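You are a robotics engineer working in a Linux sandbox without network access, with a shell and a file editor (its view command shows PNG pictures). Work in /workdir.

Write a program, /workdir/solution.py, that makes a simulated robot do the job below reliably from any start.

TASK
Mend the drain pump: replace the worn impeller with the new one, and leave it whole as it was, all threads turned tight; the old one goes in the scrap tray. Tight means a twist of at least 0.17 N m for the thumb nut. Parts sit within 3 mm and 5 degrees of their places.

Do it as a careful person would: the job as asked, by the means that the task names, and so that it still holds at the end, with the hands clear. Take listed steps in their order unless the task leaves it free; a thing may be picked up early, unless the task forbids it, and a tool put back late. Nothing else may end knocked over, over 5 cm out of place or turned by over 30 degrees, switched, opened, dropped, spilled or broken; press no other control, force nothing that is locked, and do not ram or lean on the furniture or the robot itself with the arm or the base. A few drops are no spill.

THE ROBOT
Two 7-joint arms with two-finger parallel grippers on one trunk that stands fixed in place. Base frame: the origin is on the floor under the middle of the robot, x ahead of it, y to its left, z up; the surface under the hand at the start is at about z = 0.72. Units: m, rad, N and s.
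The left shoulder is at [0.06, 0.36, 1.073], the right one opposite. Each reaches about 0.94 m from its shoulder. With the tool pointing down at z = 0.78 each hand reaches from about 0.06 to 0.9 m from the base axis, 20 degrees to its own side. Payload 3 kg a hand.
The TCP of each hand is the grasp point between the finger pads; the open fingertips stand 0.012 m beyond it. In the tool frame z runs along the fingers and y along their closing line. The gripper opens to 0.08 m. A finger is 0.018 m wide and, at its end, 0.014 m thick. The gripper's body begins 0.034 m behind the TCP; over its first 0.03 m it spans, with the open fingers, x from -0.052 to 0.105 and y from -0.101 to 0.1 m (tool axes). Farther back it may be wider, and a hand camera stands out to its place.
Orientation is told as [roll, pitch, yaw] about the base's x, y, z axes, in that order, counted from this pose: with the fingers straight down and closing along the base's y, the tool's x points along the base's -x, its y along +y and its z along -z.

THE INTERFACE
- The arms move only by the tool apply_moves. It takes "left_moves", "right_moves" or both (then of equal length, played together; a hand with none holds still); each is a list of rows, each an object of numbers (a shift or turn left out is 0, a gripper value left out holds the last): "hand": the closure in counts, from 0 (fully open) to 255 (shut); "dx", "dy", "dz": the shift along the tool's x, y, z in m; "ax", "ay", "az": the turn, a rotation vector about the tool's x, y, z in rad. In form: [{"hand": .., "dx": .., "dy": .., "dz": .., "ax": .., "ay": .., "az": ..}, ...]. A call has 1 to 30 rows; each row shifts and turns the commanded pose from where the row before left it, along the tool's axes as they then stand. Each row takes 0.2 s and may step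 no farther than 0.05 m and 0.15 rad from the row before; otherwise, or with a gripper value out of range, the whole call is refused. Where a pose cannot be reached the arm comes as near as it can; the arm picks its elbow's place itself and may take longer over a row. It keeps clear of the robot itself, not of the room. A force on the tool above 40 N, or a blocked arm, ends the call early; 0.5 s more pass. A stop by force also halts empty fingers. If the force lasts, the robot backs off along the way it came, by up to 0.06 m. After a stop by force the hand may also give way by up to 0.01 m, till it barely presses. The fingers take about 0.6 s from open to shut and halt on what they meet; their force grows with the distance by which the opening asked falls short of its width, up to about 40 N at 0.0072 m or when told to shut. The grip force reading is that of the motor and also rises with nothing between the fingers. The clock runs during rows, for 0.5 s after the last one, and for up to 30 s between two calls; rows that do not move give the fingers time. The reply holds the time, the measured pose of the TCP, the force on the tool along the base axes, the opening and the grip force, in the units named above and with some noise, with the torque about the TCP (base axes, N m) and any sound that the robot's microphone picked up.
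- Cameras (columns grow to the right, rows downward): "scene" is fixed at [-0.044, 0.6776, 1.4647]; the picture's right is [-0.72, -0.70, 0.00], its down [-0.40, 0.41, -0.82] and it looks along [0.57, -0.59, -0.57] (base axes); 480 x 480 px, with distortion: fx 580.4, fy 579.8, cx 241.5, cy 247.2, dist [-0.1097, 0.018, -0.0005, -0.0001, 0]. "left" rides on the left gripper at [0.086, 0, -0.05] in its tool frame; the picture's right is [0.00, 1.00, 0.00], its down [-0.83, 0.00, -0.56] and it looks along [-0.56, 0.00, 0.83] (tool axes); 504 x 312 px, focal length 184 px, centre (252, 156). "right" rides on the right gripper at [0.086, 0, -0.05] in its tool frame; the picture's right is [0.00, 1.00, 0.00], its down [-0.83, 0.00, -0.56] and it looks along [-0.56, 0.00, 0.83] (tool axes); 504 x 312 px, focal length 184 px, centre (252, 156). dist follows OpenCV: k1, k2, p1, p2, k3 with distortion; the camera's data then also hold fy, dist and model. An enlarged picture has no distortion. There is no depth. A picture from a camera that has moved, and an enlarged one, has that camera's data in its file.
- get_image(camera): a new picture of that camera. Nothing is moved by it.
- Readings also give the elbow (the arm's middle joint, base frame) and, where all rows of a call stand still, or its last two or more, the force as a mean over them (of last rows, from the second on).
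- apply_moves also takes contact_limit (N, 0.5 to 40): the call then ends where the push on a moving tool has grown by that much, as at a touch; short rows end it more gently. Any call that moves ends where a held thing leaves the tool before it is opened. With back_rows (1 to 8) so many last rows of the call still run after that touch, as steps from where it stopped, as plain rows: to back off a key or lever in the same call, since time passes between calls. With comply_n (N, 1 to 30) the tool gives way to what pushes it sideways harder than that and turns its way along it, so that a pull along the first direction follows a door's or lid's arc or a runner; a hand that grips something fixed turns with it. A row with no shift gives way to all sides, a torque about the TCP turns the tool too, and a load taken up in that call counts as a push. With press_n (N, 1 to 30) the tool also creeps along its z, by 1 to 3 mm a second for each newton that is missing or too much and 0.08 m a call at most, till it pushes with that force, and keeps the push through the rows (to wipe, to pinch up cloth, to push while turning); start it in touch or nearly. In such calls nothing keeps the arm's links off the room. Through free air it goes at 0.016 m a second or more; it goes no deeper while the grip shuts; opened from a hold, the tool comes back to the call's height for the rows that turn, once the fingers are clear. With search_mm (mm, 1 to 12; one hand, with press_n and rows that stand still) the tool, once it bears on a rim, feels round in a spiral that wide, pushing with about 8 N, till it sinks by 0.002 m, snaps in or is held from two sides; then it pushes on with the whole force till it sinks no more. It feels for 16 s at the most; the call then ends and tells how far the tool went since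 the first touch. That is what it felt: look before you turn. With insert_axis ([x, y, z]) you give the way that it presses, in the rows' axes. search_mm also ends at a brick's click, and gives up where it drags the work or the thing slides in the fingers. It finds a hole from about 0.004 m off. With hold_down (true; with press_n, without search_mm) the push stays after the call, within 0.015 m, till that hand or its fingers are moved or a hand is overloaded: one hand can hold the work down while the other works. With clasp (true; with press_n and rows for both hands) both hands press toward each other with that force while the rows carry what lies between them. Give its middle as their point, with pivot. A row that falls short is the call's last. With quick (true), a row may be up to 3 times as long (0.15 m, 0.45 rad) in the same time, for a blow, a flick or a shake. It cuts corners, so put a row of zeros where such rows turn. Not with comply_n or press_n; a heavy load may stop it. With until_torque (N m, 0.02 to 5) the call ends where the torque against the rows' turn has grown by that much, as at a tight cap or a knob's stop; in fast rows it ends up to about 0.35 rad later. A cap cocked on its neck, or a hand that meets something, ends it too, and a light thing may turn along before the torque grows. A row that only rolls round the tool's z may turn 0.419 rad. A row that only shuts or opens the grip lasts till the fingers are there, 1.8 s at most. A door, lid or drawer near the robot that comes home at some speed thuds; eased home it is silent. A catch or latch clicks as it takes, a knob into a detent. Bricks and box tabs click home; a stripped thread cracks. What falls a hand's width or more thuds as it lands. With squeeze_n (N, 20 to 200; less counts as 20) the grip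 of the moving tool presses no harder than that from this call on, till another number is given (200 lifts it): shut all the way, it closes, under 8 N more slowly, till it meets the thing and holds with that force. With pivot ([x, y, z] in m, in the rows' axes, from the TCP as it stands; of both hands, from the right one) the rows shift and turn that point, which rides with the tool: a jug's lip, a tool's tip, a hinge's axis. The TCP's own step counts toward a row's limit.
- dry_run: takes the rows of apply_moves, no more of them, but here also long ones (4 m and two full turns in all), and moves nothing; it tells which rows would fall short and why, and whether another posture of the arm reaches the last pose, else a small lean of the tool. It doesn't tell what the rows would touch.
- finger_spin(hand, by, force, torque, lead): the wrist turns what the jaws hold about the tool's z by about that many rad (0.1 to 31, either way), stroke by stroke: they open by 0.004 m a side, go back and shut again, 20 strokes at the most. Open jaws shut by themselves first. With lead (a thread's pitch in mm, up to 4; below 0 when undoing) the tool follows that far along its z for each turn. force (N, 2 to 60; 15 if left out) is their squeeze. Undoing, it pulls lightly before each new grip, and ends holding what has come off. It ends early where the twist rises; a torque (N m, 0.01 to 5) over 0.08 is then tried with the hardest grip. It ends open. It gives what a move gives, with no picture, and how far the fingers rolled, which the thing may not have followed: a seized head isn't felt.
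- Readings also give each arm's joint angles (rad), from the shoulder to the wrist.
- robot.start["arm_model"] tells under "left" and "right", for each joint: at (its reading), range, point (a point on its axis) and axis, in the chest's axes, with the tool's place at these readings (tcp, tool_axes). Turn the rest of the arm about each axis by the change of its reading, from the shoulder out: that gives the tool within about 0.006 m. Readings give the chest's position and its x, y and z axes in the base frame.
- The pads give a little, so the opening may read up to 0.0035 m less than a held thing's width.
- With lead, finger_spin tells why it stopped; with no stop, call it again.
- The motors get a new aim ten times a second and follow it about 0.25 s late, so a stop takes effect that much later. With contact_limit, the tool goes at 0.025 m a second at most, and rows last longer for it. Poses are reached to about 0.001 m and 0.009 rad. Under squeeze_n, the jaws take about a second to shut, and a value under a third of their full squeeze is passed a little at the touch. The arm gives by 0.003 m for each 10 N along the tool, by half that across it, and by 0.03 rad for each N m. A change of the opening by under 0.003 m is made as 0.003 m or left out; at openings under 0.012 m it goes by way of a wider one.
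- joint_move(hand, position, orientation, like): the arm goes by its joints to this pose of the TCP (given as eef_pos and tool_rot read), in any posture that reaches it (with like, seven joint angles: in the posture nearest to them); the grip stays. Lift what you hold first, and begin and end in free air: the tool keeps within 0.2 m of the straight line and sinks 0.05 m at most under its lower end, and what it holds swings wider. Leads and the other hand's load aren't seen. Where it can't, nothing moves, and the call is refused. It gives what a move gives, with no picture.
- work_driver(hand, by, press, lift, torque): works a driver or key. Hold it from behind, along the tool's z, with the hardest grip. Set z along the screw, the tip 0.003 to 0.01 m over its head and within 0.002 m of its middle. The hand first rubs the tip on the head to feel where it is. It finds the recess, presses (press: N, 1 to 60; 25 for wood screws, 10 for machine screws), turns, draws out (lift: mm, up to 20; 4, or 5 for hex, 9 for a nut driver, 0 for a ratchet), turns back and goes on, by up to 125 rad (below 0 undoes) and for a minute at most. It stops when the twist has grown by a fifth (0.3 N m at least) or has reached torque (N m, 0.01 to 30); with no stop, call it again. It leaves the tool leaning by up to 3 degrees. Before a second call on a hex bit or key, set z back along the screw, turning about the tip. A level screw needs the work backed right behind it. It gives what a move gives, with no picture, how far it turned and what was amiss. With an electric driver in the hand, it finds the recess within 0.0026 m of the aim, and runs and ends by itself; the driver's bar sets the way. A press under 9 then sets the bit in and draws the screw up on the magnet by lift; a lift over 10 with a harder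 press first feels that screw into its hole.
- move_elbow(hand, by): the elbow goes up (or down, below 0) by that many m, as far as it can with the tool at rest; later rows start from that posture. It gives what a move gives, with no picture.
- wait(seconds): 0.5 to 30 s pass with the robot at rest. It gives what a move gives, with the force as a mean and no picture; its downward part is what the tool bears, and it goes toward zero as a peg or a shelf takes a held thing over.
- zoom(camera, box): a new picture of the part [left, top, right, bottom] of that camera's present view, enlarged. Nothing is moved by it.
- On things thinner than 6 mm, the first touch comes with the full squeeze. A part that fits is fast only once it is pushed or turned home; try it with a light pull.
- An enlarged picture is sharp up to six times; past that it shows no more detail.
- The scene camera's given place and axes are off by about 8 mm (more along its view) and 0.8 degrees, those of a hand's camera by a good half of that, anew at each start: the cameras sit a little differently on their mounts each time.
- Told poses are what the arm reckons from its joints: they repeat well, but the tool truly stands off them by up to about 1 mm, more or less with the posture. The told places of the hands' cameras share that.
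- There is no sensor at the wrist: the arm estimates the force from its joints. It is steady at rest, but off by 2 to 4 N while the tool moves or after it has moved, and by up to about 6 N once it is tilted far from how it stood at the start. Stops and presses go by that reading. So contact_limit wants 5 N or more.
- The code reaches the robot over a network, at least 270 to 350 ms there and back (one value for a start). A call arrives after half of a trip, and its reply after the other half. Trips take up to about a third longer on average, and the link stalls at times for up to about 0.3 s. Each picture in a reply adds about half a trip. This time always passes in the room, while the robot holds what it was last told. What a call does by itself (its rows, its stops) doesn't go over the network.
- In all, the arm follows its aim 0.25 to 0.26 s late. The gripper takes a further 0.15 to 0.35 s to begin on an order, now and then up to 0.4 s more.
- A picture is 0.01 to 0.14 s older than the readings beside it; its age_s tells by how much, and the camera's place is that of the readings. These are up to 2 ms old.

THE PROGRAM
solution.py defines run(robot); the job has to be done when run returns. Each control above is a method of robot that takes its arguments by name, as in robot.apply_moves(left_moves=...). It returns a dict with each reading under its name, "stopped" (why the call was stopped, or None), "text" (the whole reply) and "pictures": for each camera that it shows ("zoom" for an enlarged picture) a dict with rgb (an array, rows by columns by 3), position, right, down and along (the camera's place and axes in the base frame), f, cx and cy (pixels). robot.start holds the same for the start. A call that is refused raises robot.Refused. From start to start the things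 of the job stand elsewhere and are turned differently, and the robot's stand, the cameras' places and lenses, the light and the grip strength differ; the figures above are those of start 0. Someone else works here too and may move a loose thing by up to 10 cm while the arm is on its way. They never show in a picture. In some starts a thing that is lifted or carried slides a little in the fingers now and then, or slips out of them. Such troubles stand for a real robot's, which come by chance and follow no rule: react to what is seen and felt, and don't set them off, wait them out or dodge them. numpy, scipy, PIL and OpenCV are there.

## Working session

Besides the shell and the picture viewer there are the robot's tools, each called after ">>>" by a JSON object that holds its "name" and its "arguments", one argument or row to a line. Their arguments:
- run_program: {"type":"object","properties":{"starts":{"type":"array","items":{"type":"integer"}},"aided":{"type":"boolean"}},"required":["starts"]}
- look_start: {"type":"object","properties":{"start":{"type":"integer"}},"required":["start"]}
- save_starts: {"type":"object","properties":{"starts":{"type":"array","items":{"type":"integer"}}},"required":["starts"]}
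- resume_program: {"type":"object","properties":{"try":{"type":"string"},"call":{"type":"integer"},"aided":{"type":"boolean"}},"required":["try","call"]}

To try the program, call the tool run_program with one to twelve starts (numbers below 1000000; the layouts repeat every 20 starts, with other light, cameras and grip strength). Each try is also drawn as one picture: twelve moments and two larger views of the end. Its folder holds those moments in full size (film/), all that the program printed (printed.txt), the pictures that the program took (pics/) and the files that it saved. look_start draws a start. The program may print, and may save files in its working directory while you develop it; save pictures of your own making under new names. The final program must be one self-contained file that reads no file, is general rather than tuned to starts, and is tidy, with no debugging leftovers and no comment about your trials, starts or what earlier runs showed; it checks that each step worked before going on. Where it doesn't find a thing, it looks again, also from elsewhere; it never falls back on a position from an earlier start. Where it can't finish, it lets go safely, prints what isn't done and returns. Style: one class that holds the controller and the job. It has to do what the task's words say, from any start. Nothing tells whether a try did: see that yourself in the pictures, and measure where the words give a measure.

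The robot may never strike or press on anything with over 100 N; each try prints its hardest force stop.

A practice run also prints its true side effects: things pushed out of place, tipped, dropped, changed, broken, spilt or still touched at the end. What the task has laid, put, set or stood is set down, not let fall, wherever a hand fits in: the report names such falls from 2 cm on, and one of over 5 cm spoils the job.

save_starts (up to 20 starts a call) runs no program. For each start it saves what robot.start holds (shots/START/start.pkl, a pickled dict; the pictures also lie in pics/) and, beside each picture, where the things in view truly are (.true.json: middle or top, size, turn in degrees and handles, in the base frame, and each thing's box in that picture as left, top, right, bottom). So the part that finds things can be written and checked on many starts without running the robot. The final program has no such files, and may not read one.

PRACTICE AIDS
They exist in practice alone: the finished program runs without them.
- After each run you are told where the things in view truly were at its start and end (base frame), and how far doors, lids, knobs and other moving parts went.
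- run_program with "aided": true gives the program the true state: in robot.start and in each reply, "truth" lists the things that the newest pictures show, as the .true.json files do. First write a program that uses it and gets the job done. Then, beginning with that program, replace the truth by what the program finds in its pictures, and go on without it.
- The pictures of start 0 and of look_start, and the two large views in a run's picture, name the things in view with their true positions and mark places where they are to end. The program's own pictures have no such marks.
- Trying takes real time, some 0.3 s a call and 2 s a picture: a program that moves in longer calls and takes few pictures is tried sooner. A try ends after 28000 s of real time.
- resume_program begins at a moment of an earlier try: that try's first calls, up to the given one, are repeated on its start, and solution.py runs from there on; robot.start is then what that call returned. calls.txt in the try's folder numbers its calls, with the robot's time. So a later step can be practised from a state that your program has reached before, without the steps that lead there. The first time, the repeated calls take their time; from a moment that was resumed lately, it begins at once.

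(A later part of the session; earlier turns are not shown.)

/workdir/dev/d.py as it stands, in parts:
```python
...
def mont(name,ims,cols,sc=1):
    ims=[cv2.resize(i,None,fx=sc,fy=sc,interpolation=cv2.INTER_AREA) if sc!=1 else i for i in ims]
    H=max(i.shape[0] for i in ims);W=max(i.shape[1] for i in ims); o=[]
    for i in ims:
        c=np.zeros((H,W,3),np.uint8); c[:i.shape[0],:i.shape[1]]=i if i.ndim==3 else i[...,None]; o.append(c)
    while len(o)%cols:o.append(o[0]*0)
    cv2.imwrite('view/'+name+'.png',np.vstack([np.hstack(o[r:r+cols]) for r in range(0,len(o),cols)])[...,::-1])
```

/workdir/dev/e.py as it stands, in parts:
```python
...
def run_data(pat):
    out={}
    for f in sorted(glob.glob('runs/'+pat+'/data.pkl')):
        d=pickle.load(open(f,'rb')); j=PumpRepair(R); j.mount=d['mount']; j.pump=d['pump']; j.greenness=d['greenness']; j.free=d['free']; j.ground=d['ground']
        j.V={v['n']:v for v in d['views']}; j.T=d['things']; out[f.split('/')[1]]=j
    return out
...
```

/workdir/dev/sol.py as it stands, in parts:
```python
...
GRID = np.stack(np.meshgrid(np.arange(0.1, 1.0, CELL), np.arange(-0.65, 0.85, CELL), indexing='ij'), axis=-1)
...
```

```bash
cd /workdir; sed -n '/== refit thumb nut 2/,$p' runs/027_start2/log.txt | cut -c1-230
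```

```text
== refit thumb nut 2 t 1475.7 #535
    travel left [[0.4967, 0.3827, 0.72], 0.0, 0.9, 0.038] -> None tcp [497.0, 382.6, 899.5] yaw -0.1 F [0.8, -1.0, 1.0] w 0.0376 g 0.0 
      fit measure pic 77 #538 [497.0, 382.8, 719.9] d [0.37, 0.12, -0.13] yaw 24.7 lean 0.0 q 0.89 [([0.497, 0.383, 0.729], 127.0, 0)]
      fit measure pic 78 #545 [496.9, 382.7, 720.2] d [-0.1, -0.16, 0.17] yaw 24.7 lean 0.0 q 0.85 [([0.497, 0.383, 0.729], 127.0, 0)]
    feel_down left [0.7385, 10, 0.003] -> False tcp [496.8, 383.1, 738.3] yaw -0.1 F [1.7, -0.8, -0.2] w 0.0376 g 0.0 
      fit note_hold pic 79 #554 [496.9, 382.9, 720.2] d [-0.03, -0.12, 0.02] yaw 24.7 lean 0.0 q 0.90 [([0.497, 0.383, 0.729], 128.0, 0)]
      fit look_at_hold pic 79 #554 [496.9, 382.9, 720.3] d [0.04, -0.01, 0.16] yaw 24.7 lean 0.9 q 0.93 [([0.497, 0.383, 0.729], 128.0, 0)]
    note_hold left ['thumb nut 2', 0.0003] -> None tcp [496.8, 383.1, 738.3] yaw -0.1 F [1.8, -0.7, 0.0] w 0.024 g 33.1 off [-0.09, -0.12, 18.12]
      ! #555 apply_moves stopped in row 5 (left hand): the held thing left the tool; the commanded pose is now the measured one [0.4965, 0.383, 0.786] [1.2, 0.8, -0.9] 0.0
        truth [([0.45, 0.23, 0.801], -107.0, 0), ([0.496, 0.383, 0.729], 131.0, 0), ([0.268, 0.119, 0.729], -131.0, 0)]
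        truth [([0.45, 0.23, 0.801], -107.0, 0), ([0.496, 0.383, 0.729], 131.0, 0), ([0.268, 0.119, 0.729], -131.0, 0)]
    travel raised LookupError('the thumb nut 2 slipped out of the fingers') #558
    screw_on raised LookupError('the thumb nut 2 slipped out of the fingers') #558
    travel left [[0.4965, 0.383, 0.72], 0.0, 0.9, 0.038] -> None tcp [496.7, 383.1, 899.8] yaw -0.1 F [0.1, -0.9, -0.8] w 0.0381 g 0.1 
      fit measure pic 80 #562 [496.0, 382.9, 719.9] d [-0.53, -0.12, -0.13] yaw 24.7 lean 0.0 q 0.88 [([0.496, 0.383, 0.729], 131.0, 0)]
      fit measure pic 81 #569 [495.8, 382.9, 720.3] d [-0.14, -0.01, 0.31] yaw 24.7 lean 0.0 q 0.88 [([0.496, 0.383, 0.729], 131.0, 0)]
    feel_down left [0.7385, 10, 0.003] -> False tcp [495.3, 382.6, 738.8] yaw -0.1 F [0.7, 0.3, 1.2] w 0.0381 g 0.1 
      fit note_hold pic 82 #578 [495.7, 382.4, 720.3] d [-0.11, -0.18, -0.05] yaw 24.7 lean 0.0 q 0.93 [([0.496, 0.383, 0.729], 132.0, 0)]
      fit look_at_hold pic 82 #578 [495.7, 382.4, 720.4] d [-0.02, -0.02, 0.18] yaw 24.7 lean 0.8 q 0.93 [([0.496, 0.383, 0.729], 132.0, 0)]
    note_hold left ['thumb nut 2', 0.0003] -> None tcp [495.3, 382.6, 738.8] yaw -0.1 F [0.6, 0.0, 1.3] w 0.0236 g 32.8 off [-0.42, -0.18, 18.54]
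      ! #579 apply_moves stopped in row 5 (left hand): the held thing left the tool; the commanded pose is now the measured one [0.4953, 0.3823, 0.7892] [0.3, -0.2, -0.5] 0.0
        truth [([0.45, 0.23, 0.801], -107.0, 0), ([0.501, 0.343, 0.729], -110.0, 180), ([0.268, 0.119, 0.729], -131.0, 0)]
        truth [([0.45, 0.23, 0.801], -107.0, 0), ([0.501, 0.343, 0.729], -110.0, 180), ([0.268, 0.119, 0.729], -131.0, 0)]
    travel raised LookupError('the thumb nut 2 slipped out of the fingers') #582
    screw_on raised LookupError('the thumb nut 2 slipped out of the fingers') #582
    travel left [[0.4953, 0.3823, 0.72], 0.0, 0.9, 0.038] -> None tcp [495.0, 382.1, 900.0] yaw -0.1 F [0.6, -0.6, 0.1] w 0.0381 g 0.0 
      fit measure pic 83 #586 [499.6, 367.8, 720.0] d [0.25, -0.51, 0.0] yaw 24.7 lean 0.0 q 0.19 [([0.501, 0.343, 0.729], -110.0, 180)]
    travel left [[0.5453, 0.3823], 0.7, 1.0] -> None tcp [545.2, 381.7, 1000.4] yaw 40.3 F [-0.3, -0.3, -0.4] w 0.0381 g 0.1 
    travel left [[0.5453, 0.3823], -0.7, 1.0] -> None tcp [545.7, 383.2, 1000.0] yaw -40.2 F [0.4, -0.1, 0.4] w 0.0381 g 0.1 
    sightings left ['thumb nut 2', '..'] -> [array([0.5  , 0.342, 0.72 ]), array([0.444, 0.166, 0.72 ]), array([0.276, 0.134, 0.72 ])] tcp [545.7, 383.2, 1000.0] yaw -40.2 F [0.4, -0.1, 0.4] w 0.0381 g 0.1 
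    travel left [[0.5, 0.342, 0.72], -1.7453, 0.9, 0.038] -> None tcp [500.1, 341.4, 900.3] yaw -100.0 F [-0.2, -1.1, 0.1] w 0.0381 g 0.1 
      fit measure pic 86 #592 [502.1, 343.6, 720.0] d [0.08, -0.42, -0.02] yaw 24.7 lean 0.0 q 0.43 [([0.501, 0.343, 0.729], -110.0, 180)]
      fit measure pic 87 #598 [501.8, 343.5, 719.9] d [-0.31, -0.11, -0.08] yaw 24.7 lean 0.0 q 0.43 [([0.501, 0.343, 0.729], -110.0, 180)]
    feel_down left [0.7385, 10, 0.003] -> False tcp [502.1, 343.8, 738.7] yaw -100.0 F [0.0, -0.1, 1.8] w 0.0381 g 0.1 
      fit note_hold pic 88 #601 [501.8, 343.4, 719.9] d [-0.13, 0.0, -0.06] yaw 24.7 lean 0.0 q 0.59 [([0.502, 0.343, 0.729], -110.0, 180)]
      fit look_at_hold pic 88 #601 [501.7, 343.1, 719.5] d [-0.19, -0.34, -0.32] yaw 24.7 lean 0.3 q 0.61 [([0.502, 0.343, 0.729], -110.0, 180)]
    note_hold left ['thumb nut 2', 0.0003] -> None tcp [502.0, 343.8, 738.6] yaw -99.5 F [0.1, 0.1, 1.6] w 0.0235 g 32.9 off [-0.41, -0.13, 18.74]
    travel left [[0.36, 0.2822, 0.798], -1.6738] -> None tcp [360.0, 282.5, 837.1] yaw -96.2 F [1.2, 0.3, -0.7] w 0.0235 g 32.8 
      fit look_at_hold pic 89 #605 [359.7, 282.1, 808.2] d [-0.19, -0.39, -0.33] yaw 28.4 lean 0.4 q 0.59 [([0.36, 0.282, 0.818], -107.0, 180)]
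    hold_is_unchanged left ['thumb nut 2'] -> True tcp [360.1, 282.8, 827.3] yaw -95.8 F [1.2, -1.0, 0.0] w 0.0235 g 32.5 
    feel_down left [0.811, 6, 0.0008] -> False tcp [359.5, 282.5, 811.5] yaw -95.7 F [1.8, -0.4, 0.6] w 0.0235 g 33.5 
      ! #607 apply_moves stopped in row 5 (left hand): the force on the tool passed its limit at 64 N (the readings are from after the stop); the commanded [0.3511, 0.2836, 0.81] [0.0, 2.5, 2.6] 0.0386
      ! #615 apply_moves stopped in row 5 (left hand): the force on the tool passed its limit at 60 N (the readings are from after the stop); the commanded [0.3529, 0.2829, 0.811] [0.0, 2.1, 5.6] 0.0372
      ! #623 apply_moves stopped in row 5 (left hand): the force on the tool passed its limit at 159 N (the readings are from after the stop); the commande [0.3537, 0.2788, 0.8115] [1.7, 3.0, 5.6] 0.0386
      ! #631 apply_moves stopped in row 5 (left hand): the force on the tool passed its limit at 156 N (the readings are from after the stop); the commande [0.3542, 0.2789, 0.8113] [0.4, -0.2, 5.9] 0.0388
      ! #632 apply_moves stopped in row 1 (left hand): the force on the tool passed its limit at 46 N (the readings are from after the stop); the commanded [0.3555, 0.279, 0.8118] [1.3, 0.7, 1.4] 0.033
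    screw_on raised LookupError('the hand was stopped while turning thumb nut 2') #633
    travel left [[0.36, 0.2822, 0.792], -1.0513, 0.9505, 0.038] -> None tcp [359.9, 282.2, 950.4] yaw -60.6 F [0.6, -0.5, -0.2] w 0.0377 g 0.0 
      fit measure pic 90 #637 [359.1, 282.1, 791.9] d [-0.9, -0.06, -0.06] yaw 24.7 lean 0.0 q 0.52 [([0.36, 0.282, 0.802], -89.0, 179)]
      fit measure pic 91 #642 [359.0, 282.2, 792.2] d [-0.09, 0.07, 0.22] yaw 24.7 lean 0.0 q 0.41 [([0.36, 0.282, 0.802], -89.0, 179)]
    feel_down left [0.8157, 10, 0.003] -> False tcp [359.2, 282.1, 816.2] yaw -60.1 F [0.9, -0.2, 0.5] w 0.0377 g 0.1 
    unscrew raised LookupError('the thumb nut 2 is not between the fingers') #645
    travel left [[0.359, 0.2822, 0.7922], -1.0513, 0.9507, 0.038] -> None tcp [358.5, 282.0, 950.7] yaw -60.4 F [0.3, -0.1, -0.9] w 0.0384 g 0.1 
      fit measure pic 92 #649 [358.9, 282.3, 792.2] d [-0.16, 0.16, -0.04] yaw 24.7 lean 0.0 q 0.56 [([0.36, 0.282, 0.802], -87.0, 179)]
      fit measure pic 93 #656 [358.8, 282.4, 792.5] d [-0.06, 0.08, 0.32] yaw 24.7 lean 0.0 q 0.45 [([0.36, 0.282, 0.802], -87.0, 179)]
    feel_down left [0.816, 10, 0.003] -> False tcp [358.8, 282.5, 816.7] yaw -60.0 F [0.9, -0.8, 0.8] w 0.0384 g 0.1 
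    unscrew raised LookupError('the thumb nut 2 is not between the fingers') #659
    travel left [[0.3588, 0.2824, 0.7925], -1.0513, 0.951, 0.038] -> None tcp [358.8, 282.9, 950.6] yaw -60.0 F [1.6, -0.7, -0.3] w 0.0382 g 0.1 
      fit measure pic 94 #663 [358.9, 282.9, 792.4] d [0.05, 0.51, -0.1] yaw 24.7 lean 0.0 q 0.46 [([0.36, 0.282, 0.802], -83.0, 179)]
      fit measure pic 95 #670 [358.9, 283.3, 792.3] d [0.08, 0.39, -0.19] yaw 24.7 lean 0.0 q 0.43 [([0.36, 0.282, 0.802], -83.0, 179)]
    feel_down left [0.8158, 10, 0.003] -> False tcp [359.2, 283.2, 816.0] yaw -60.5 F [-0.3, -1.0, 0.4] w 0.0382 g 0.2 
    unscrew raised LookupError('the thumb nut 2 is not between the fingers') #679
    travel left [[0.3589, 0.2833, 0.7923], -1.0513, 0.9508, 0.038] -> None tcp [359.5, 283.0, 951.0] yaw -60.1 F [1.0, 0.3, -0.1] w 0.0384 g 0.2 
      fit measure pic 96 #683 [358.6, 283.2, 792.2] d [-0.3, -0.12, -0.16] yaw 24.7 lean 0.0 q 0.57 [([0.36, 0.282, 0.802], -82.0, 179)]
      fit measure pic 97 #685 [358.6, 283.4, 792.0] d [-0.06, 0.16, -0.33] yaw 24.7 lean 0.0 q 0.54 [([0.36, 0.282, 0.802], -82.0, 179)]
    feel_down left [0.8155, 10, 0.003] -> False tcp [358.5, 283.2, 815.4] yaw -60.1 F [1.1, -0.8, 0.8] w 0.0384 g 0.1 
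      fit note_hold pic 98 #688 [358.4, 283.6, 791.7] d [-0.11, 0.26, -0.35] yaw 24.7 lean 0.0 q 0.46 [([0.359, 0.282, 0.802], -75.0, 180)]
      fit look_at_hold pic 98 #688 [358.2, 284.2, 791.6] d [-0.21, 0.58, -0.09] yaw 24.7 lean 0.4 q 0.52 [([0.359, 0.282, 0.802], -75.0, 180)]
    note_hold left ['thumb nut 2', 0.0003] -> None tcp [358.5, 283.3, 815.4] yaw -60.1 F [1.0, -0.5, 0.7] w 0.0231 g 32.8 off [0.25, 0.03, 23.73]
      ! #691 apply_moves stopped in row 6 (left hand): the force on the tool passed its limit at 40 N (the readings are from after the stop); the commanded [0.3602, 0.2825, 0.8159] [-0.2, -2.0, 4.1] 0.0177
      ! #694 apply_moves stopped in row 6 (left hand): the force on the tool passed its limit at 49 N (the readings are from after the stop); the commanded [0.3603, 0.2822, 0.8168] [0.6, -2.2, 6.1] 0.0122
      fit note_hold pic 99 #701 [358.1, 282.9, 800.5] d [-0.0, -0.09, 0.04] yaw 24.7 lean 0.0 q 0.55 [([0.36, 0.282, 0.805], -39.0, 179)]
      fit look_at_hold pic 99 #701 [358.2, 282.7, 800.4] d [0.12, -0.16, -0.16] yaw 24.7 lean 0.1 q 0.54 [([0.36, 0.282, 0.805], -39.0, 179)]
    note_hold left ['thumb nut 2', 0.002] -> None tcp [359.9, 282.2, 818.0] yaw -24.3 F [-0.8, -1.3, -1.3] w 0.0231 g 33.3 off [1.95, -0.08, 17.45]
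    pull_up left [0.014] -> True tcp [360.2, 282.2, 831.9] yaw -24.3 F [-0.3, -0.8, -1.8] w 0.0231 g 33.1 
    unscrew left ['thumb nut 2', -1.0513] -> None tcp [360.2, 282.2, 831.9] yaw -24.3 F [-0.3, -0.8, -1.8] w 0.0231 g 33.1 
    travel left [[0.36, 0.2822, 0.798], -1.6738] -> None tcp [360.5, 282.5, 835.5] yaw -95.7 F [0.8, -0.2, 0.1] w 0.0231 g 33.2 
      fit look_at_hold pic 100 #711 [360.0, 280.6, 810.0] d [-0.06, -0.77, 0.11] yaw -46.8 lean 0.4 q 0.54 [([0.36, 0.28, 0.814], -111.0, 175)]
    hold_is_unchanged left ['thumb nut 2'] -> True tcp [359.9, 279.5, 827.3] yaw -95.8 F [0.1, -0.7, -0.7] w 0.0231 g 33.2 
      ! #712 apply_moves stopped in row 2 (left hand): the force on the tool changed by as much as was asked; the commanded pose now lies on the row's line [0.3597, 0.2792, 0.8268] [-0.2, -0.7, 0.8] 0.0231
    feel_down left [0.8097, 6, 0.0008] -> True tcp [359.7, 279.2, 826.8] yaw -95.8 F [-0.2, -0.8, 0.1] w 0.0231 g 33.0 
    pull_up left [-0.0004] -> True tcp [359.7, 279.2, 826.8] yaw -95.8 F [-0.3, -0.8, 0.1] w 0.0231 g 33.0 
      fit look_at_hold pic 101 #715 [359.5, 280.4, 809.3] d [-0.38, -0.71, -0.06] yaw -46.8 lean 0.4 q 0.40 [([0.36, 0.279, 0.814], -111.0, 174)]
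    hold_is_unchanged left ['thumb nut 2'] -> True tcp [359.7, 279.2, 826.8] yaw -95.8 F [-0.3, -0.8, 0.1] w 0.0231 g 33.0 
      ! #717 apply_moves stopped in row 2 (left hand): the force on the tool changed by as much as was asked; the commanded pose now lies on the row's line [0.3597, 0.2792, 0.8268] [0.7, -0.6, -0.4] 0.0231
    feel_down left [0.8097, 6, 0.0008] -> True tcp [359.7, 279.2, 826.8] yaw -95.8 F [0.7, -0.4, -0.2] w 0.0231 g 32.6 
    pull_up left [-0.0004] -> True tcp [359.7, 279.2, 826.8] yaw -95.8 F [0.6, -0.7, -0.2] w 0.0231 g 33.3 
      fit look_at_hold pic 102 #720 [359.8, 280.5, 809.3] d [-0.09, -0.55, 0.0] yaw -46.8 lean 0.2 q 0.35 [([0.36, 0.279, 0.814], -111.0, 174)]
    hold_is_unchanged left ['thumb nut 2'] -> True tcp [359.7, 279.2, 826.8] yaw -95.8 F [0.6, -0.7, -0.2] w 0.0231 g 33.3 
      ! #727 apply_moves stopped in row 16 (left hand): the force on the tool changed by as much as was asked; the commanded pose now lies on the row's lin [0.3599, 0.2814, 0.8154] [1.1, -0.2, 0.1] 0.0231
    feel_down left [0.8097, 6, 0.0008] -> True tcp [359.9, 281.4, 815.4] yaw -96.3 F [0.6, -0.6, 0.5] w 0.0231 g 33.2 
      ! #729 apply_moves stopped in row 9 (left hand): the held thing left the tool; the commanded pose is now the measured one [0.3606, 0.2807, 0.8157] [2.9, -4.1, 1.3] 0.0129
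        truth []
        truth []
      ! #740 apply_moves stopped in row 8 (left hand): the held thing left the tool; the commanded pose is now the measured one [0.3605, 0.2817, 0.8161] [1.2, -1.5, 0.4] 0.0133
        truth []
        truth []
      ! #748 apply_moves stopped in row 3 (left hand): the held thing left the tool; the commanded pose is now the measured one [0.3597, 0.2818, 0.8184] [1.0, -1.4, 0.3] 0.0167
        truth []
        truth []
      ! #753 apply_moves stopped in row 10 (left hand): the force on the tool passed its limit at 40 N (the readings are from after the stop); the commande [0.3607, 0.2809, 0.8155] [-0.2, -0.9, -0.5] 0.0326
    pull_up raised LookupError('the thumb nut 2 slipped out of the fingers') #769
    screw_on raised LookupError('the thumb nut 2 slipped out of the fingers') #769
    travel left [[0.42, 0.58], 0.0, 1.02] -> None tcp [421.0, 580.2, 1019.9] yaw -0.2 F [0.1, -1.0, 0.4] w 0.0384 g 0.0 
end 1989.9 pics 102 cpu 12
```

View /workdir/runs/027_start15/film.png

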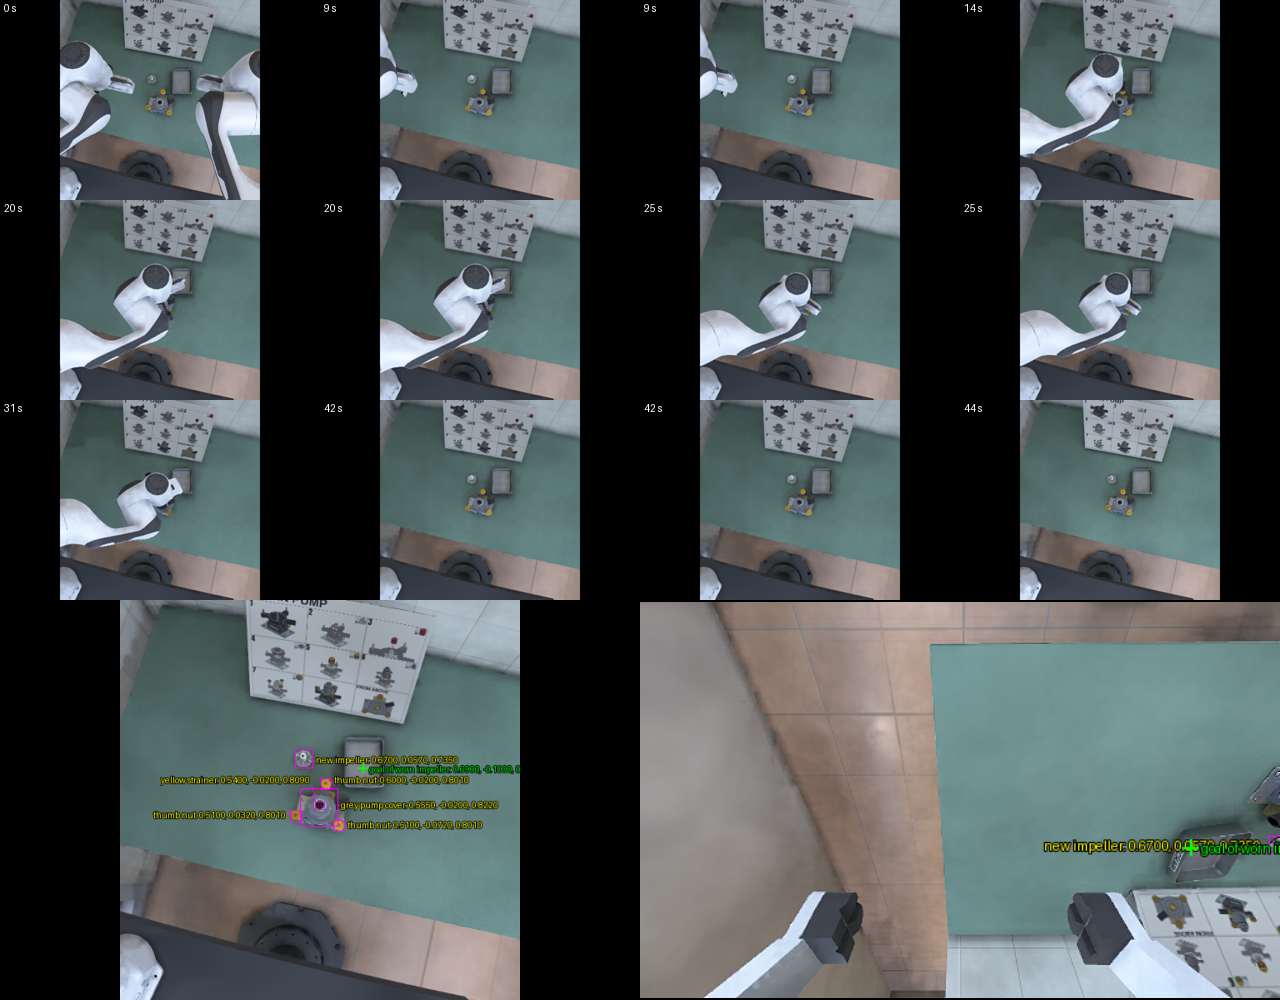

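```bash
cd /workdir; cat dev/d.py dev/e.py; ls runs/027_start15/film runs/027_start15/pics | head -60; grep -h "passed its limit" runs/02[457]*/log.txt | grep -o "at [0-9]* N" | sort | uniq -c
```

```text
import pickle,glob,re,numpy as np,cv2
np.set_printoptions(precision=4,suppress=True,linewidth=200)
def load(pat='runs/02[12]_start*'):
    return {int(re.search(r'start(\d+)',f).group(1)):pickle.load(open(f,'rb')) for f in sorted(glob.glob(pat+'/**/data.pkl',recursive=True))}
def mont(name,ims,cols,sc=1):
    ims=[cv2.resize(i,None,fx=sc,fy=sc,interpolation=cv2.INTER_AREA) if sc!=1 else i for i in ims]
    H=max(i.shape[0] for i in ims);W=max(i.shape[1] for i in ims); o=[]
    for i in ims:
        c=np.zeros((H,W,3),np.uint8); c[:i.shape[0],:i.shape[1]]=i if i.ndim==3 else i[...,None]; o.append(c)
    while len(o)%cols:o.append(o[0]*0)
    cv2.imwrite('view/'+name+'.png',np.vstack([np.hstack(o[r:r+cols]) for r in range(0,len(o),cols)])[...,::-1])
import os; os.chdir("/workdir")
from d import *
import importlib, sol
from sol import *
class R: start={}
def run_data(pat):
    out={}
    for f in sorted(glob.glob('runs/'+pat+'/data.pkl')):
        d=pickle.load(open(f,'rb')); j=PumpRepair(R); j.mount=d['mount']; j.pump=d['pump']; j.greenness=d['greenness']; j.free=d['free']; j.ground=d['ground']
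        j.V={v['n']:v for v in d['views']}; j.T=d['things']; out[f.split('/')[1]]=j
    return out
def V(j,n):
    v=dict(j.V[n]); v.pop('tensor',None); rgb=cv2.imdecode(v['rgb'],1).astype(np.float32); v['rgb']=rgb; v['smooth']=cv2.GaussianBlur(np.sqrt(rgb+10),(0,0),0.8); return v
def SH(name):
    return {'pump':PUMP,'cover':COVER,'strainer':STRAINER,'wear plate':PLATE,'shaft cap':CAP,'worn impeller':WORN,'new impeller':IMPELLER}.get(name,NUT)
def draw(j,v,shape=None,o=None,A=None,sc=1,crop=None):
    im=cv2.resize(v['rgb'],None,fx=sc,fy=sc,interpolation=cv2.INTER_CUBIC).clip(0,255).astype(np.uint8)
    if shape is not None:
        p,px,n=j.outline(shape,v,o,A); q=(px+0.5)*sc-0.5
        for a in q: cv2.circle(im,(int(round(a[0]*16)),int(round(a[1]*16))),14,(255,0,255),-1,cv2.LINE_AA,4)
        if crop and len(q):
            lo=np.maximum(q.min(0)-crop,0).astype(int); hi=(q.max(0)+crop).astype(int); im=im[lo[1]:hi[1],lo[0]:hi[0]]
    return np.ascontiguousarray(im[::-1,::-1])
def drawfit(j,n,k=-1,**kw):
    v=V(j,n); f=v.get('fits',[None])[k]
    im=draw(j,v,SH(f['name']),f['o'],f['A'],**kw) if f else draw(j,v,**kw)
    cv2.putText(im,str(n),(3,14),0,0.5,(255,255,0),1); return im
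def fitsz(ims,w,h):
    return [cv2.resize(i,None,fx=min(w/i.shape[1],h/i.shape[0]),fy=min(w/i.shape[1],h/i.shape[0]),interpolation=cv2.INTER_AREA) for i in ims]
runs/027_start15/film:
00_0s.png
01_9s.png
02_9s.png
03_14s.png
04_20s.png
05_20s.png
06_25s.png
07_25s.png
08_31s.png
09_42s.png
10_42s.png
11_44s.png

runs/027_start15/pics:
000_left.json
000_left.png
000_right.json
000_right.png
000_scene.json
000_scene.png
003_right.json
003_right.png
004_left.json
004_left.png
010_zoom.json
010_zoom.png
011_left.json
011_left.png
014_zoom.json
014_zoom.png
015_left.json
015_left.png
018_zoom.json
018_zoom.png
021_zoom.json
021_zoom.png
023_zoom.json
023_zoom.png
024_left.json
024_left.png
      1 at 156 N
      1 at 159 N
      8 at 40 N
      1 at 46 N
      1 at 49 N
      1 at 50 N
      2 at 51 N
      1 at 60 N
      2 at 63 N
      1 at 64 N
      1 at 86 N
      1 at 88 N
```

```bash
cd /workdir/dev; cat > t4.py <<'EOF'
from e import *
J={}
for pat in ('024_*','025_*','027_*'): J.update(run_data(pat))
for k,j in J.items():
    if j.free is None: print(k,'none'); continue
    f=cv2.morphologyEx(j.free.astype(np.uint8),cv2.MORPH_OPEN,np.ones((7,7),np.uint8))>0
    P=GRID[f]; print(k, j.pump['left'][0][:2].round(2),'x',np.percentile(P[:,0],[0.5,99.9]).round(2),'y',np.percentile(P[:,1],[0.1,99.9]).round(2))
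import glob
ims=[cv2.imread(f)[...,::-1] for f in [ (sorted(glob.glob(f'shots/{s}/pics/*scene.png'))+sorted(glob.glob(f'runs/*_start{s}/pics/000_scene.png')))[0] for s in range(20)]]
mont('scenes',ims,5,0.62)
EOF
python3 t4.py
```

```text
024_start0 [0.39 0.13] x [0.19 0.9 ] y [-0.47  0.73]
024_start12 [0.54 0.08] x [0.34 1.  ] y [-0.53  0.68]
024_start13 [0.39 0.03] x [0.19 0.89] y [-0.57  0.63]
024_start7 [0.59 0.13] x [0.39 1.  ] y [-0.47  0.73]
025_start0 [0.39 0.13] x [0.19 0.9 ] y [-0.47  0.73]
025_start1 [0.39 0.08] x [0.19 0.89] y [-0.52  0.68]
025_start10 [0.39 0.13] x [0.19 0.89] y [-0.47  0.73]
025_start11 [0.44 0.23] x [0.24 0.95] y [-0.37  0.83]
025_start14 [0.44 0.08] x [0.24 0.94] y [-0.52  0.68]
025_start2 [0.39 0.23] x [0.19 0.89] y [-0.37  0.83]
025_start3 [0.44 0.13] x [0.24 0.94] y [-0.47  0.73]
025_start4 [0.44 0.08] x [0.24 0.94] y [-0.52  0.68]
025_start5 [0.39 0.13] x [0.19 0.9 ] y [-0.47  0.73]
025_start6 [0.44 0.18] x [0.24 0.94] y [-0.42  0.78]
025_start8 [0.39 0.18] x [0.19 0.9 ] y [-0.42  0.78]
025_start9 [0.44 0.03] x [0.24 0.94] y [-0.57  0.63]
027_start0 [0.39 0.13] x [0.19 0.89] y [-0.47  0.73]
027_start103 [0.44 0.13] x [0.24 0.94] y [-0.47  0.73]
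027_start107 [0.59 0.13] x [0.39 1.  ] y [-0.47  0.73]
027_start112 [0.54 0.08] x [0.34 1.  ] y [-0.51  0.69]
027_start113 [0.39 0.03] x [0.19 0.89] y [-0.57  0.63]
027_start15 none
027_start16 [0.44 0.08] x [0.24 0.94] y [-0.53  0.68]
027_start17 [0.44 0.13] x [0.24 0.95] y [-0.47  0.74]
027_start18 [0.39 0.13] x [0.19 0.89] y [-0.47  0.73]
027_start19 [0.49 0.18] x [0.29 1.  ] y [-0.42  0.79]
027_start2 [0.39 0.23] x [0.19 0.89] y [-0.37  0.83]
027_start5 [0.39 0.13] x [0.19 0.9 ] y [-0.47  0.73]
```

View /workdir/view/scenes.png

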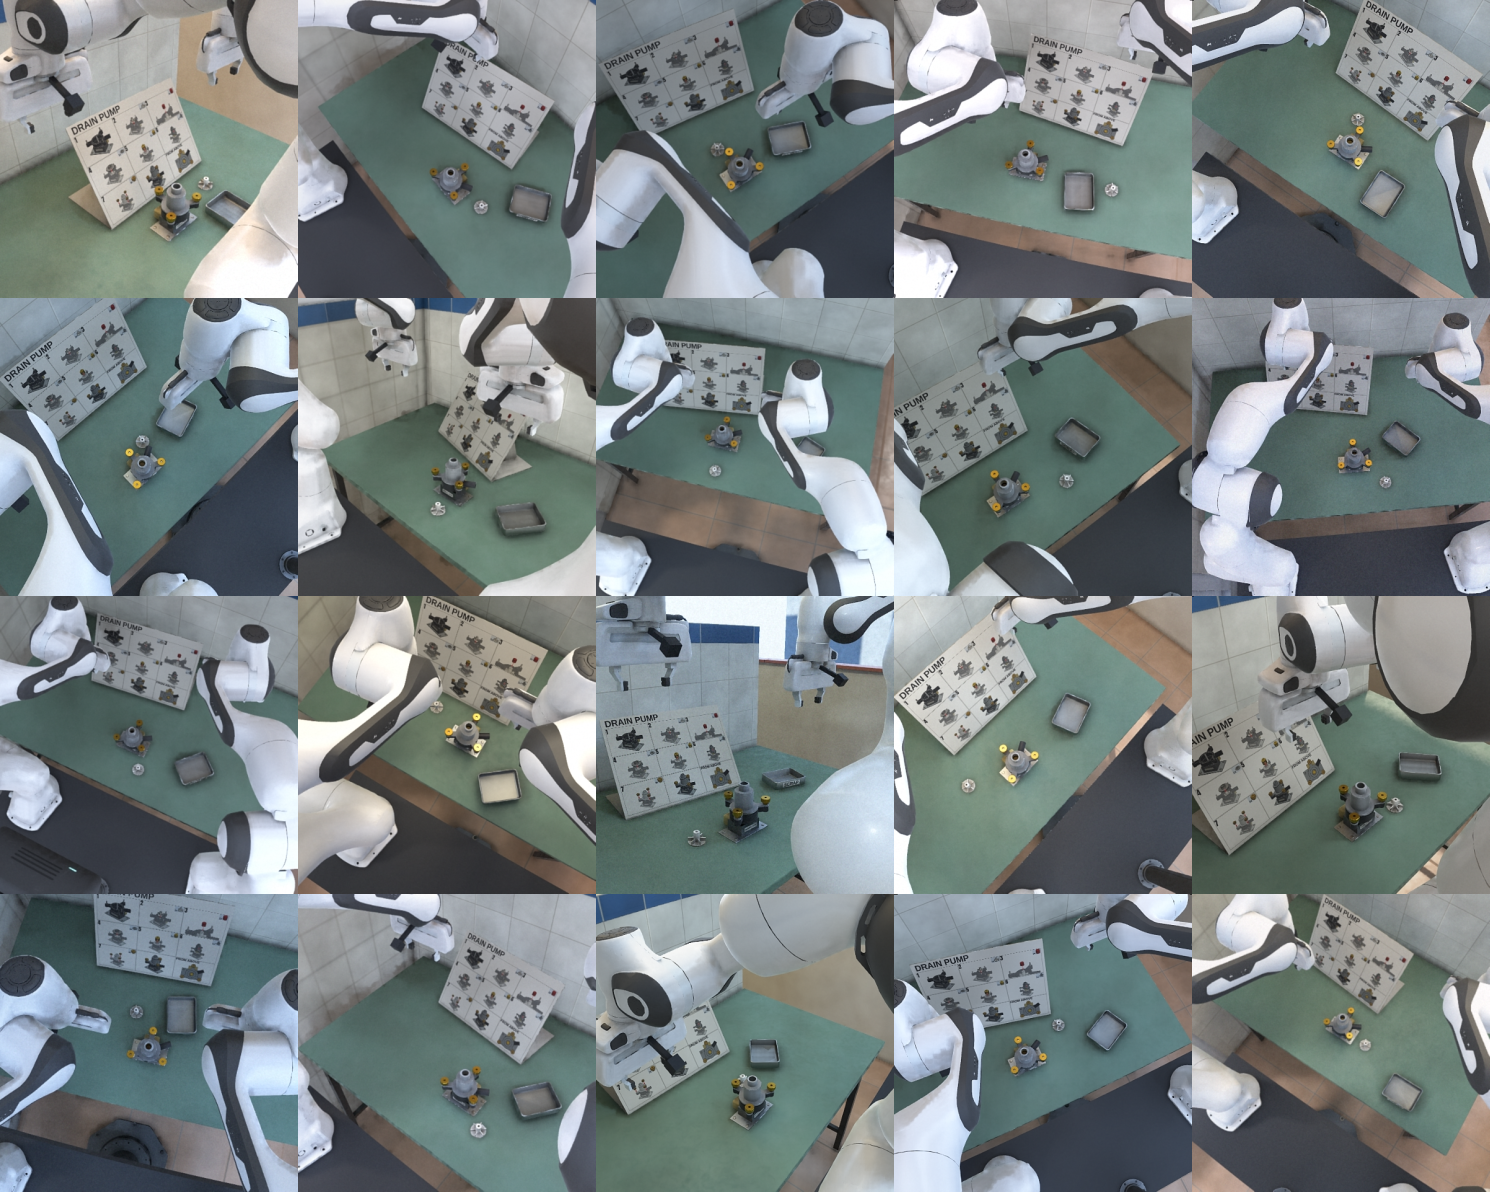

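```bash
cd /workdir; sed -n 396,408p runs/027_start18/calls.txt; grep -n "== refit wear plate" -A16 runs/027_start18/log.txt | cut -c1-200; for f in runs/02[457]*/log.txt; do echo -n "$f: "; grep -A22 "== refit wear plate" $f | grep -B1 "feel_down left \[0.78" | head -1 | cut -c8-110; done
```

```text
396 1087.6 s apply_moves
397 1087.9 s zoom
398 1091.1 s apply_moves
399 1096.5 s apply_moves
400 1099.0 s apply_moves
401 1099.3 s zoom
402 1104.0 s apply_moves
403 1105.4 s apply_moves
404 1107.2 s apply_moves
405 1108.6 s apply_moves
406 1109.0 s zoom
407 1110.6 s apply_moves
408 1112.0 s apply_moves
178:== refit wear plate t 1063.6 #384
179-    travel left [[0.2567, -0.0742, 0.72], 0.0, 0.9, 0.048] -> None tcp [255.9, -74.9, 901.0] yaw 0.1 F [1.6, -1.3, -1.2] w 0.048 g 0.0 
180-      fit measure pic 58 #387 [256.2, -74.3, 719.9] d [-0.52, -0.13, -0.07] yaw 0.2 lean 0.0 q 0.95 [([0.255, -0.075, 0.731], -90.0, 0)]
181-      fit measure pic 59 #394 [255.9, -74.2, 721.0] d [-0.33, 0.09, 0.99] yaw 0.2 lean 0.0 q 0.89 [([0.255, -0.075, 0.731], -90.0, 0)]
182-    feel_down left [0.744, 10, 0.003] -> False tcp [256.1, -73.9, 743.7] yaw -0.2 F [1.2, 0.1, 0.9] w 0.048 g 0.1 
183-      fit note_hold pic 60 #397 [256.0, -74.0, 721.1] d [0.14, -0.13, 0.14] yaw 0.2 lean 0.0 q 0.89 [([0.255, -0.074, 0.731], -90.0, 0)]
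184-      fit look_at_hold pic 60 #397 [256.2, -74.0, 721.1] d [0.23, -0.04, -0.08] yaw 0.2 lean 0.3 q 0.91 [([0.255, -0.074, 0.731], -90.0, 0)]
185-    note_hold left ['wear plate', 0.0003] -> None tcp [256.1, -73.9, 743.7] yaw -0.2 F [1.2, 0.1, 0.9] w 0.0312 g 39.8 off [0.02, -0.13, 22.57]
186-    travel left [[0.3902, 0.1302, 0.778], -0.005] -> None tcp [389.6, 130.1, 843.7] yaw -0.3 F [0.9, -0.7, 0.0] w 0.0312 g 40.0 
187-      fit look_at_hold pic 61 #401 [390.5, 129.9, 789.9] d [0.17, -0.02, 0.02] yaw 0.1 lean 0.7 q 0.90 [([0.391, 0.129, 0.8], -90.0, 0)]
188-    hold_is_unchanged left ['wear plate'] -> True tcp [390.3, 130.1, 812.5] yaw -0.3 F [-0.5, 0.4, 0.4] w 0.0312 g 39.4 
189-      ! #402 apply_moves stopped in row 19 (left hand): the force on the tool passed its limit at 88 N (the readings are from after the stop); the commande [0.391, 0.1303, 0.8007] [0.4, 1.3, 0.4] 
190-    feel_down left [0.7857, 26, 0.0008] -> True tcp [391.0, 130.3, 800.7] yaw -0.3 F [0.9, 1.0, -1.0] w 0.0312 g 39.7 
191-      fit stands_proud pic 62 #406 [390.3, 130.3, 779.1] d [0.08, 0.12, 0.08] yaw 0.1 lean 0.0 q 0.77 [([0.391, 0.13, 0.789], -90.0, 0)]
192-    stands_proud left ['wear plate', [0.3902, 0.1302, 0.778]] -> 0.0011 tcp [390.1, 130.6, 821.4] yaw -0.3 F [3.0, 1.4, -0.4] w 0.0483 g 0.0 
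193-      ! #411 apply_moves stopped in row 20 (left hand): the force on the tool changed by as much as was asked; the commanded pose now lies on the row's lin [0.3898, 0.1308, 0.8133] [1.4, 0.9, -0.4
194-    feel_down left [0.7984, 30] -> True tcp [390.0, 130.7, 812.9] yaw -0.3 F [1.2, 0.1, -0.2] w 0.0222 g 0.1 
runs/024_start0/log.txt: runs/024_start12/log.txt: runs/024_start13/log.txt: runs/024_start7/log.txt: runs/025_start0/log.txt: runs/025_start1/log.txt:  #398 apply_moves stopped in row 25 (left hand): the force on the tool changed by as much as was asked;
runs/025_start10/log.txt:  #387 apply_moves stopped in row 24 (left hand): the force on the tool changed by as much as was asked;
runs/025_start11/log.txt:  #433 apply_moves stopped in row 25 (left hand): the force on the tool changed by as much as was asked;
runs/025_start14/log.txt:  #437 apply_moves stopped in row 27 (left hand): the force on the tool changed by as much as was asked;
runs/025_start2/log.txt: runs/025_start3/log.txt:  #430 apply_moves stopped in row 24 (left hand): the force on the tool changed by as much as was asked;
runs/025_start4/log.txt:  #396 apply_moves stopped in row 25 (left hand): the force on the tool changed by as much as was asked;
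runs/025_start5/log.txt: runs/025_start6/log.txt:  #432 apply_moves stopped in row 24 (left hand): the force on the tool changed by as much as was asked;
runs/025_start8/log.txt:  #460 apply_moves stopped in row 24 (left hand): the force on the tool changed by as much as was asked;
runs/025_start9/log.txt:  #392 apply_moves stopped in row 27 (left hand): the force on the tool changed by as much as was asked;
runs/027_start0/log.txt:  #415 apply_moves stopped in row 25 (left hand): the force on the tool passed its limit at 40 N (the re
runs/027_start103/log.txt:  #381 apply_moves stopped in row 26 (left hand): the force on the tool changed by as much as was asked;
runs/027_start107/log.txt:  #422 apply_moves stopped in row 26 (left hand): the force on the tool changed by as much as was asked;
runs/027_start112/log.txt:  #403 apply_moves stopped in row 28 (left hand): the force on the tool changed by as much as was asked;
runs/027_start113/log.txt:  #390 apply_moves stopped in row 26 (left hand): the force on the tool changed by as much as was asked;
runs/027_start15/log.txt: runs/027_start16/log.txt:  #388 apply_moves stopped in row 24 (left hand): the force on the tool changed by as much as was asked;
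runs/027_start17/log.txt:  #408 apply_moves stopped in row 25 (left hand): the force on the tool passed its limit at 40 N (the re
runs/027_start18/log.txt:  #402 apply_moves stopped in row 19 (left hand): the force on the tool passed its limit at 88 N (the re
runs/027_start19/log.txt:  #396 apply_moves stopped in row 26 (left hand): the force on the tool changed by as much as was asked;
runs/027_start2/log.txt:  #423 apply_moves stopped in row 22 (left hand): the force on the tool changed by as much as was asked;
runs/027_start5/log.txt:  #437 apply_moves stopped in row 26 (left hand): the force on the tool changed by as much as was asked;
```

```bash
cd /workdir; cat > solution.py <<'EOF'
def run(robot):
    def show(tag, r): print(tag, r['left_eef_pos'], r['left_contact_force'], r['left_width'], (r['stopped'] or '')[:70], [l for l in r['text'].split('\n') if l.startswith('heard')])
    show('start', robot.start)
    show('a', robot.apply_moves(left_moves=[{'dz': 0.001}] * 6 + [{}, {}]))
    for i in range(16):
        r = robot.apply_moves(left_moves=[{'dz': 0.001}, {}, {}]); show(i + 7, r)
        if r['stopped']: break
EOF
```

```text
(no output)
```

>>> {"name": "resume_program", "arguments": {
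  "try": "027_start18",
  "call": 401,
  "aided": true
}}

```text
start 18: the program ran to its end; ended at 1125 s after 17 calls; force stops 0; side effects: pump plate is still touched; picture: runs/028_start18/film.png
truly, at the start (base frame, m): new impeller middle [0.467, -0.036, 0.735], turned -99.0 degrees; yellow strainer middle [0.39, 0.13, 0.809], turned -90.0 degrees; grey pump cover middle [0.405, 0.13, 0.822], turned -90.0 degrees; thumb nut middle [0.45, 0.13, 0.801], turned -90.0 degrees; thumb nut middle [0.36, 0.182, 0.801], turned -90.0 degrees; thumb nut middle [0.36, 0.078, 0.801], turned -90.0 degrees; scrap tray top [0.367, -0.185, 0.724], turned -64.0 degrees; pump leaflet middle [0.659, 0.155, 0.853], turned -103.0 degrees; scrap tray middle [0.367, -0.185, 0.735], turned -64.0 degrees
truly, at the end (base frame, m): new impeller middle [0.39, 0.13, 0.779], turned -91.0 degrees; wear plate middle [0.391, 0.129, 0.789], turned -90.0 degrees; yellow strainer middle [0.507, 0.188, 0.742], turned -91.0 degrees; grey pump cover middle [0.512, 0.38, 0.755], turned -90.0 degrees; red shaft cap middle [0.39, 0.13, 0.802], turned -90.0 degrees; thumb nut middle [0.508, 0.261, 0.729], turned -104.0 degrees; thumb nut middle [0.268, 0.009, 0.729], turned 115.0 degrees; thumb nut middle [0.244, 0.081, 0.729], turned -4.0 degrees; worn impeller middle [0.365, -0.182, 0.739], turned -74.0 degrees; scrap tray top [0.367, -0.185, 0.724], turned -64.0 degrees; pump leaflet middle [0.659, 0.155, 0.853], turned -103.0 degrees; scrap tray middle [0.367, -0.185, 0.735], turned -64.0 degrees
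start [0.3903, 0.1299, 0.8127] [-0.5, 0.4, 0.5] 0.0312  []
a [0.3908, 0.13, 0.807] [-0.2, 0.4, 0.3] 0.0312  []
7 [0.3906, 0.1296, 0.806] [-0.4, 1.1, 0.9] 0.0312  []
8 [0.3905, 0.13, 0.8051] [-1.2, 1.8, 0.9] 0.0312  []
9 [0.3904, 0.1302, 0.8048] [-1.7, 2.1, 3.1] 0.0312  []
10 [0.3902, 0.1302, 0.8025] [-0.6, 1.7, -0.6] 0.0312  []
11 [0.3902, 0.1302, 0.8026] [-0.7, 1.9, -0.8] 0.0312  []
12 [0.3904, 0.1303, 0.8015] [-2.7, 3.0, 0.6] 0.0312  []
13 [0.3905, 0.1303, 0.8014] [-0.7, 1.9, 3.0] 0.0312  []
14 [0.3905, 0.1303, 0.8013] [-0.7, 2.5, 4.3] 0.0312  []
15 [0.3905, 0.1303, 0.8012] [-2.1, 4.1, 8.7] 0.0312  []
16 [0.3905, 0.1303, 0.8011] [-2.8, 4.7, 11.6] 0.0312  []
17 [0.3905, 0.1303, 0.8011] [-3.7, 4.9, 15.0] 0.0312  []
18 [0.3905, 0.1303, 0.801] [-4.5, 5.7, 18.1] 0.0312  []
19 [0.3905, 0.1302, 0.8008] [-5.0, 6.4, 20.6] 0.0312  []
20 [0.3905, 0.1302, 0.8007] [-5.9, 6.9, 24.0] 0.0312  []
21 [0.3905, 0.1302, 0.8007] [-6.7, 7.5, 27.1] 0.0312  []
22 [0.3905, 0.1302, 0.8006] [-7.5, 8.1, 30.0] 0.0312  []
```

```bash
cd /workdir; cat > solution.py <<'EOF'
import numpy as np
def run(robot):
    def show(tag, r): print(tag, r['left_eef_pos'], r['left_contact_force'], r['left_width'], (r['stopped'] or '')[:100], [l for l in r['text'].split('\n') if l.startswith('heard')])
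    depths = np.round(np.linspace(0, 0.8125 - 0.7857, 29), 4)
    for k in range(6):
        r = robot.apply_moves(left_moves=[{'dz': float(d)} for d in np.diff(depths)] + [{}, {}], contact_limit=26); show('push', r)
        r = robot.apply_moves(left_moves=[{'dz': (r['left_eef_pos'][2] - 0.8125) / 8}] * 8 + [{}, {}]); show('up', r)
EOF
```

```text
(no output)
```

>>> {"name": "resume_program", "arguments": {
  "try": "027_start18",
  "call": 401
}}

```text
start 18: the program ran to its end; ended at 1148 s after 12 calls; force stops 0; side effects: pump plate is still touched; picture: runs/029_start18/film.png
truly, at the start (base frame, m): new impeller middle [0.467, -0.036, 0.735], turned -99.0 degrees; yellow strainer middle [0.39, 0.13, 0.809], turned -90.0 degrees; grey pump cover middle [0.405, 0.13, 0.822], turned -90.0 degrees; thumb nut middle [0.45, 0.13, 0.801], turned -90.0 degrees; thumb nut middle [0.36, 0.182, 0.801], turned -90.0 degrees; thumb nut middle [0.36, 0.078, 0.801], turned -90.0 degrees; scrap tray top [0.367, -0.185, 0.724], turned -64.0 degrees; pump leaflet middle [0.659, 0.155, 0.853], turned -103.0 degrees; scrap tray middle [0.367, -0.185, 0.735], turned -64.0 degrees
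truly, at the end (base frame, m): new impeller middle [0.39, 0.13, 0.779], turned -91.0 degrees; wear plate middle [0.391, 0.129, 0.801], turned -90.0 degrees; yellow strainer middle [0.507, 0.188, 0.742], turned -91.0 degrees; grey pump cover middle [0.512, 0.38, 0.755], turned -90.0 degrees; red shaft cap middle [0.39, 0.13, 0.802], turned -90.0 degrees; thumb nut middle [0.508, 0.261, 0.729], turned -104.0 degrees; thumb nut middle [0.268, 0.009, 0.729], turned 115.0 degrees; thumb nut middle [0.244, 0.081, 0.729], turned -4.0 degrees; worn impeller middle [0.365, -0.182, 0.739], turned -74.0 degrees; scrap tray top [0.367, -0.185, 0.724], turned -64.0 degrees; pump leaflet middle [0.659, 0.155, 0.853], turned -103.0 degrees; scrap tray middle [0.367, -0.185, 0.735], turned -64.0 degrees
push [0.3908, 0.1304, 0.8008] [0.7, 1.8, 0.3] 0.0312 stopped in row 24 (left hand): the force on the tool changed by as much as was asked; the commanded  []
up [0.3904, 0.1304, 0.8126] [2.2, -0.1, -0.5] 0.0312  []
push [0.3905, 0.1299, 0.8008] [2.5, -0.1, 1.0] 0.0312 stopped in row 22 (left hand): the force on the tool changed by as much as was asked; the commanded  []
up [0.3905, 0.1301, 0.8125] [1.1, -1.3, -0.5] 0.0312  []
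push [0.3908, 0.1303, 0.8008] [0.0, -0.1, 0.5] 0.0312 stopped in row 22 (left hand): the force on the tool changed by as much as was asked; the commanded  []
up [0.3902, 0.1296, 0.8128] [-0.1, 1.7, -2.5] 0.0312  []
push [0.3905, 0.13, 0.8008] [0.3, -0.1, -0.2] 0.0312 stopped in row 22 (left hand): the force on the tool changed by as much as was asked; the commanded  []
up [0.3907, 0.1302, 0.8122] [1.7, 0.5, 0.1] 0.0312  []
push [0.3907, 0.13, 0.8007] [0.7, 1.3, 2.2] 0.0312 stopped in row 22 (left hand): the force on the tool changed by as much as was asked; the commanded  []
up [0.3903, 0.1297, 0.8128] [1.2, -0.5, -0.7] 0.0312  []
push [0.3906, 0.1301, 0.8008] [1.6, -1.1, 1.1] 0.0312 stopped in row 22 (left hand): the force on the tool changed by as much as was asked; the commanded  []
up [0.3906, 0.1305, 0.8122] [2.2, -0.6, -1.4] 0.0312  []
```

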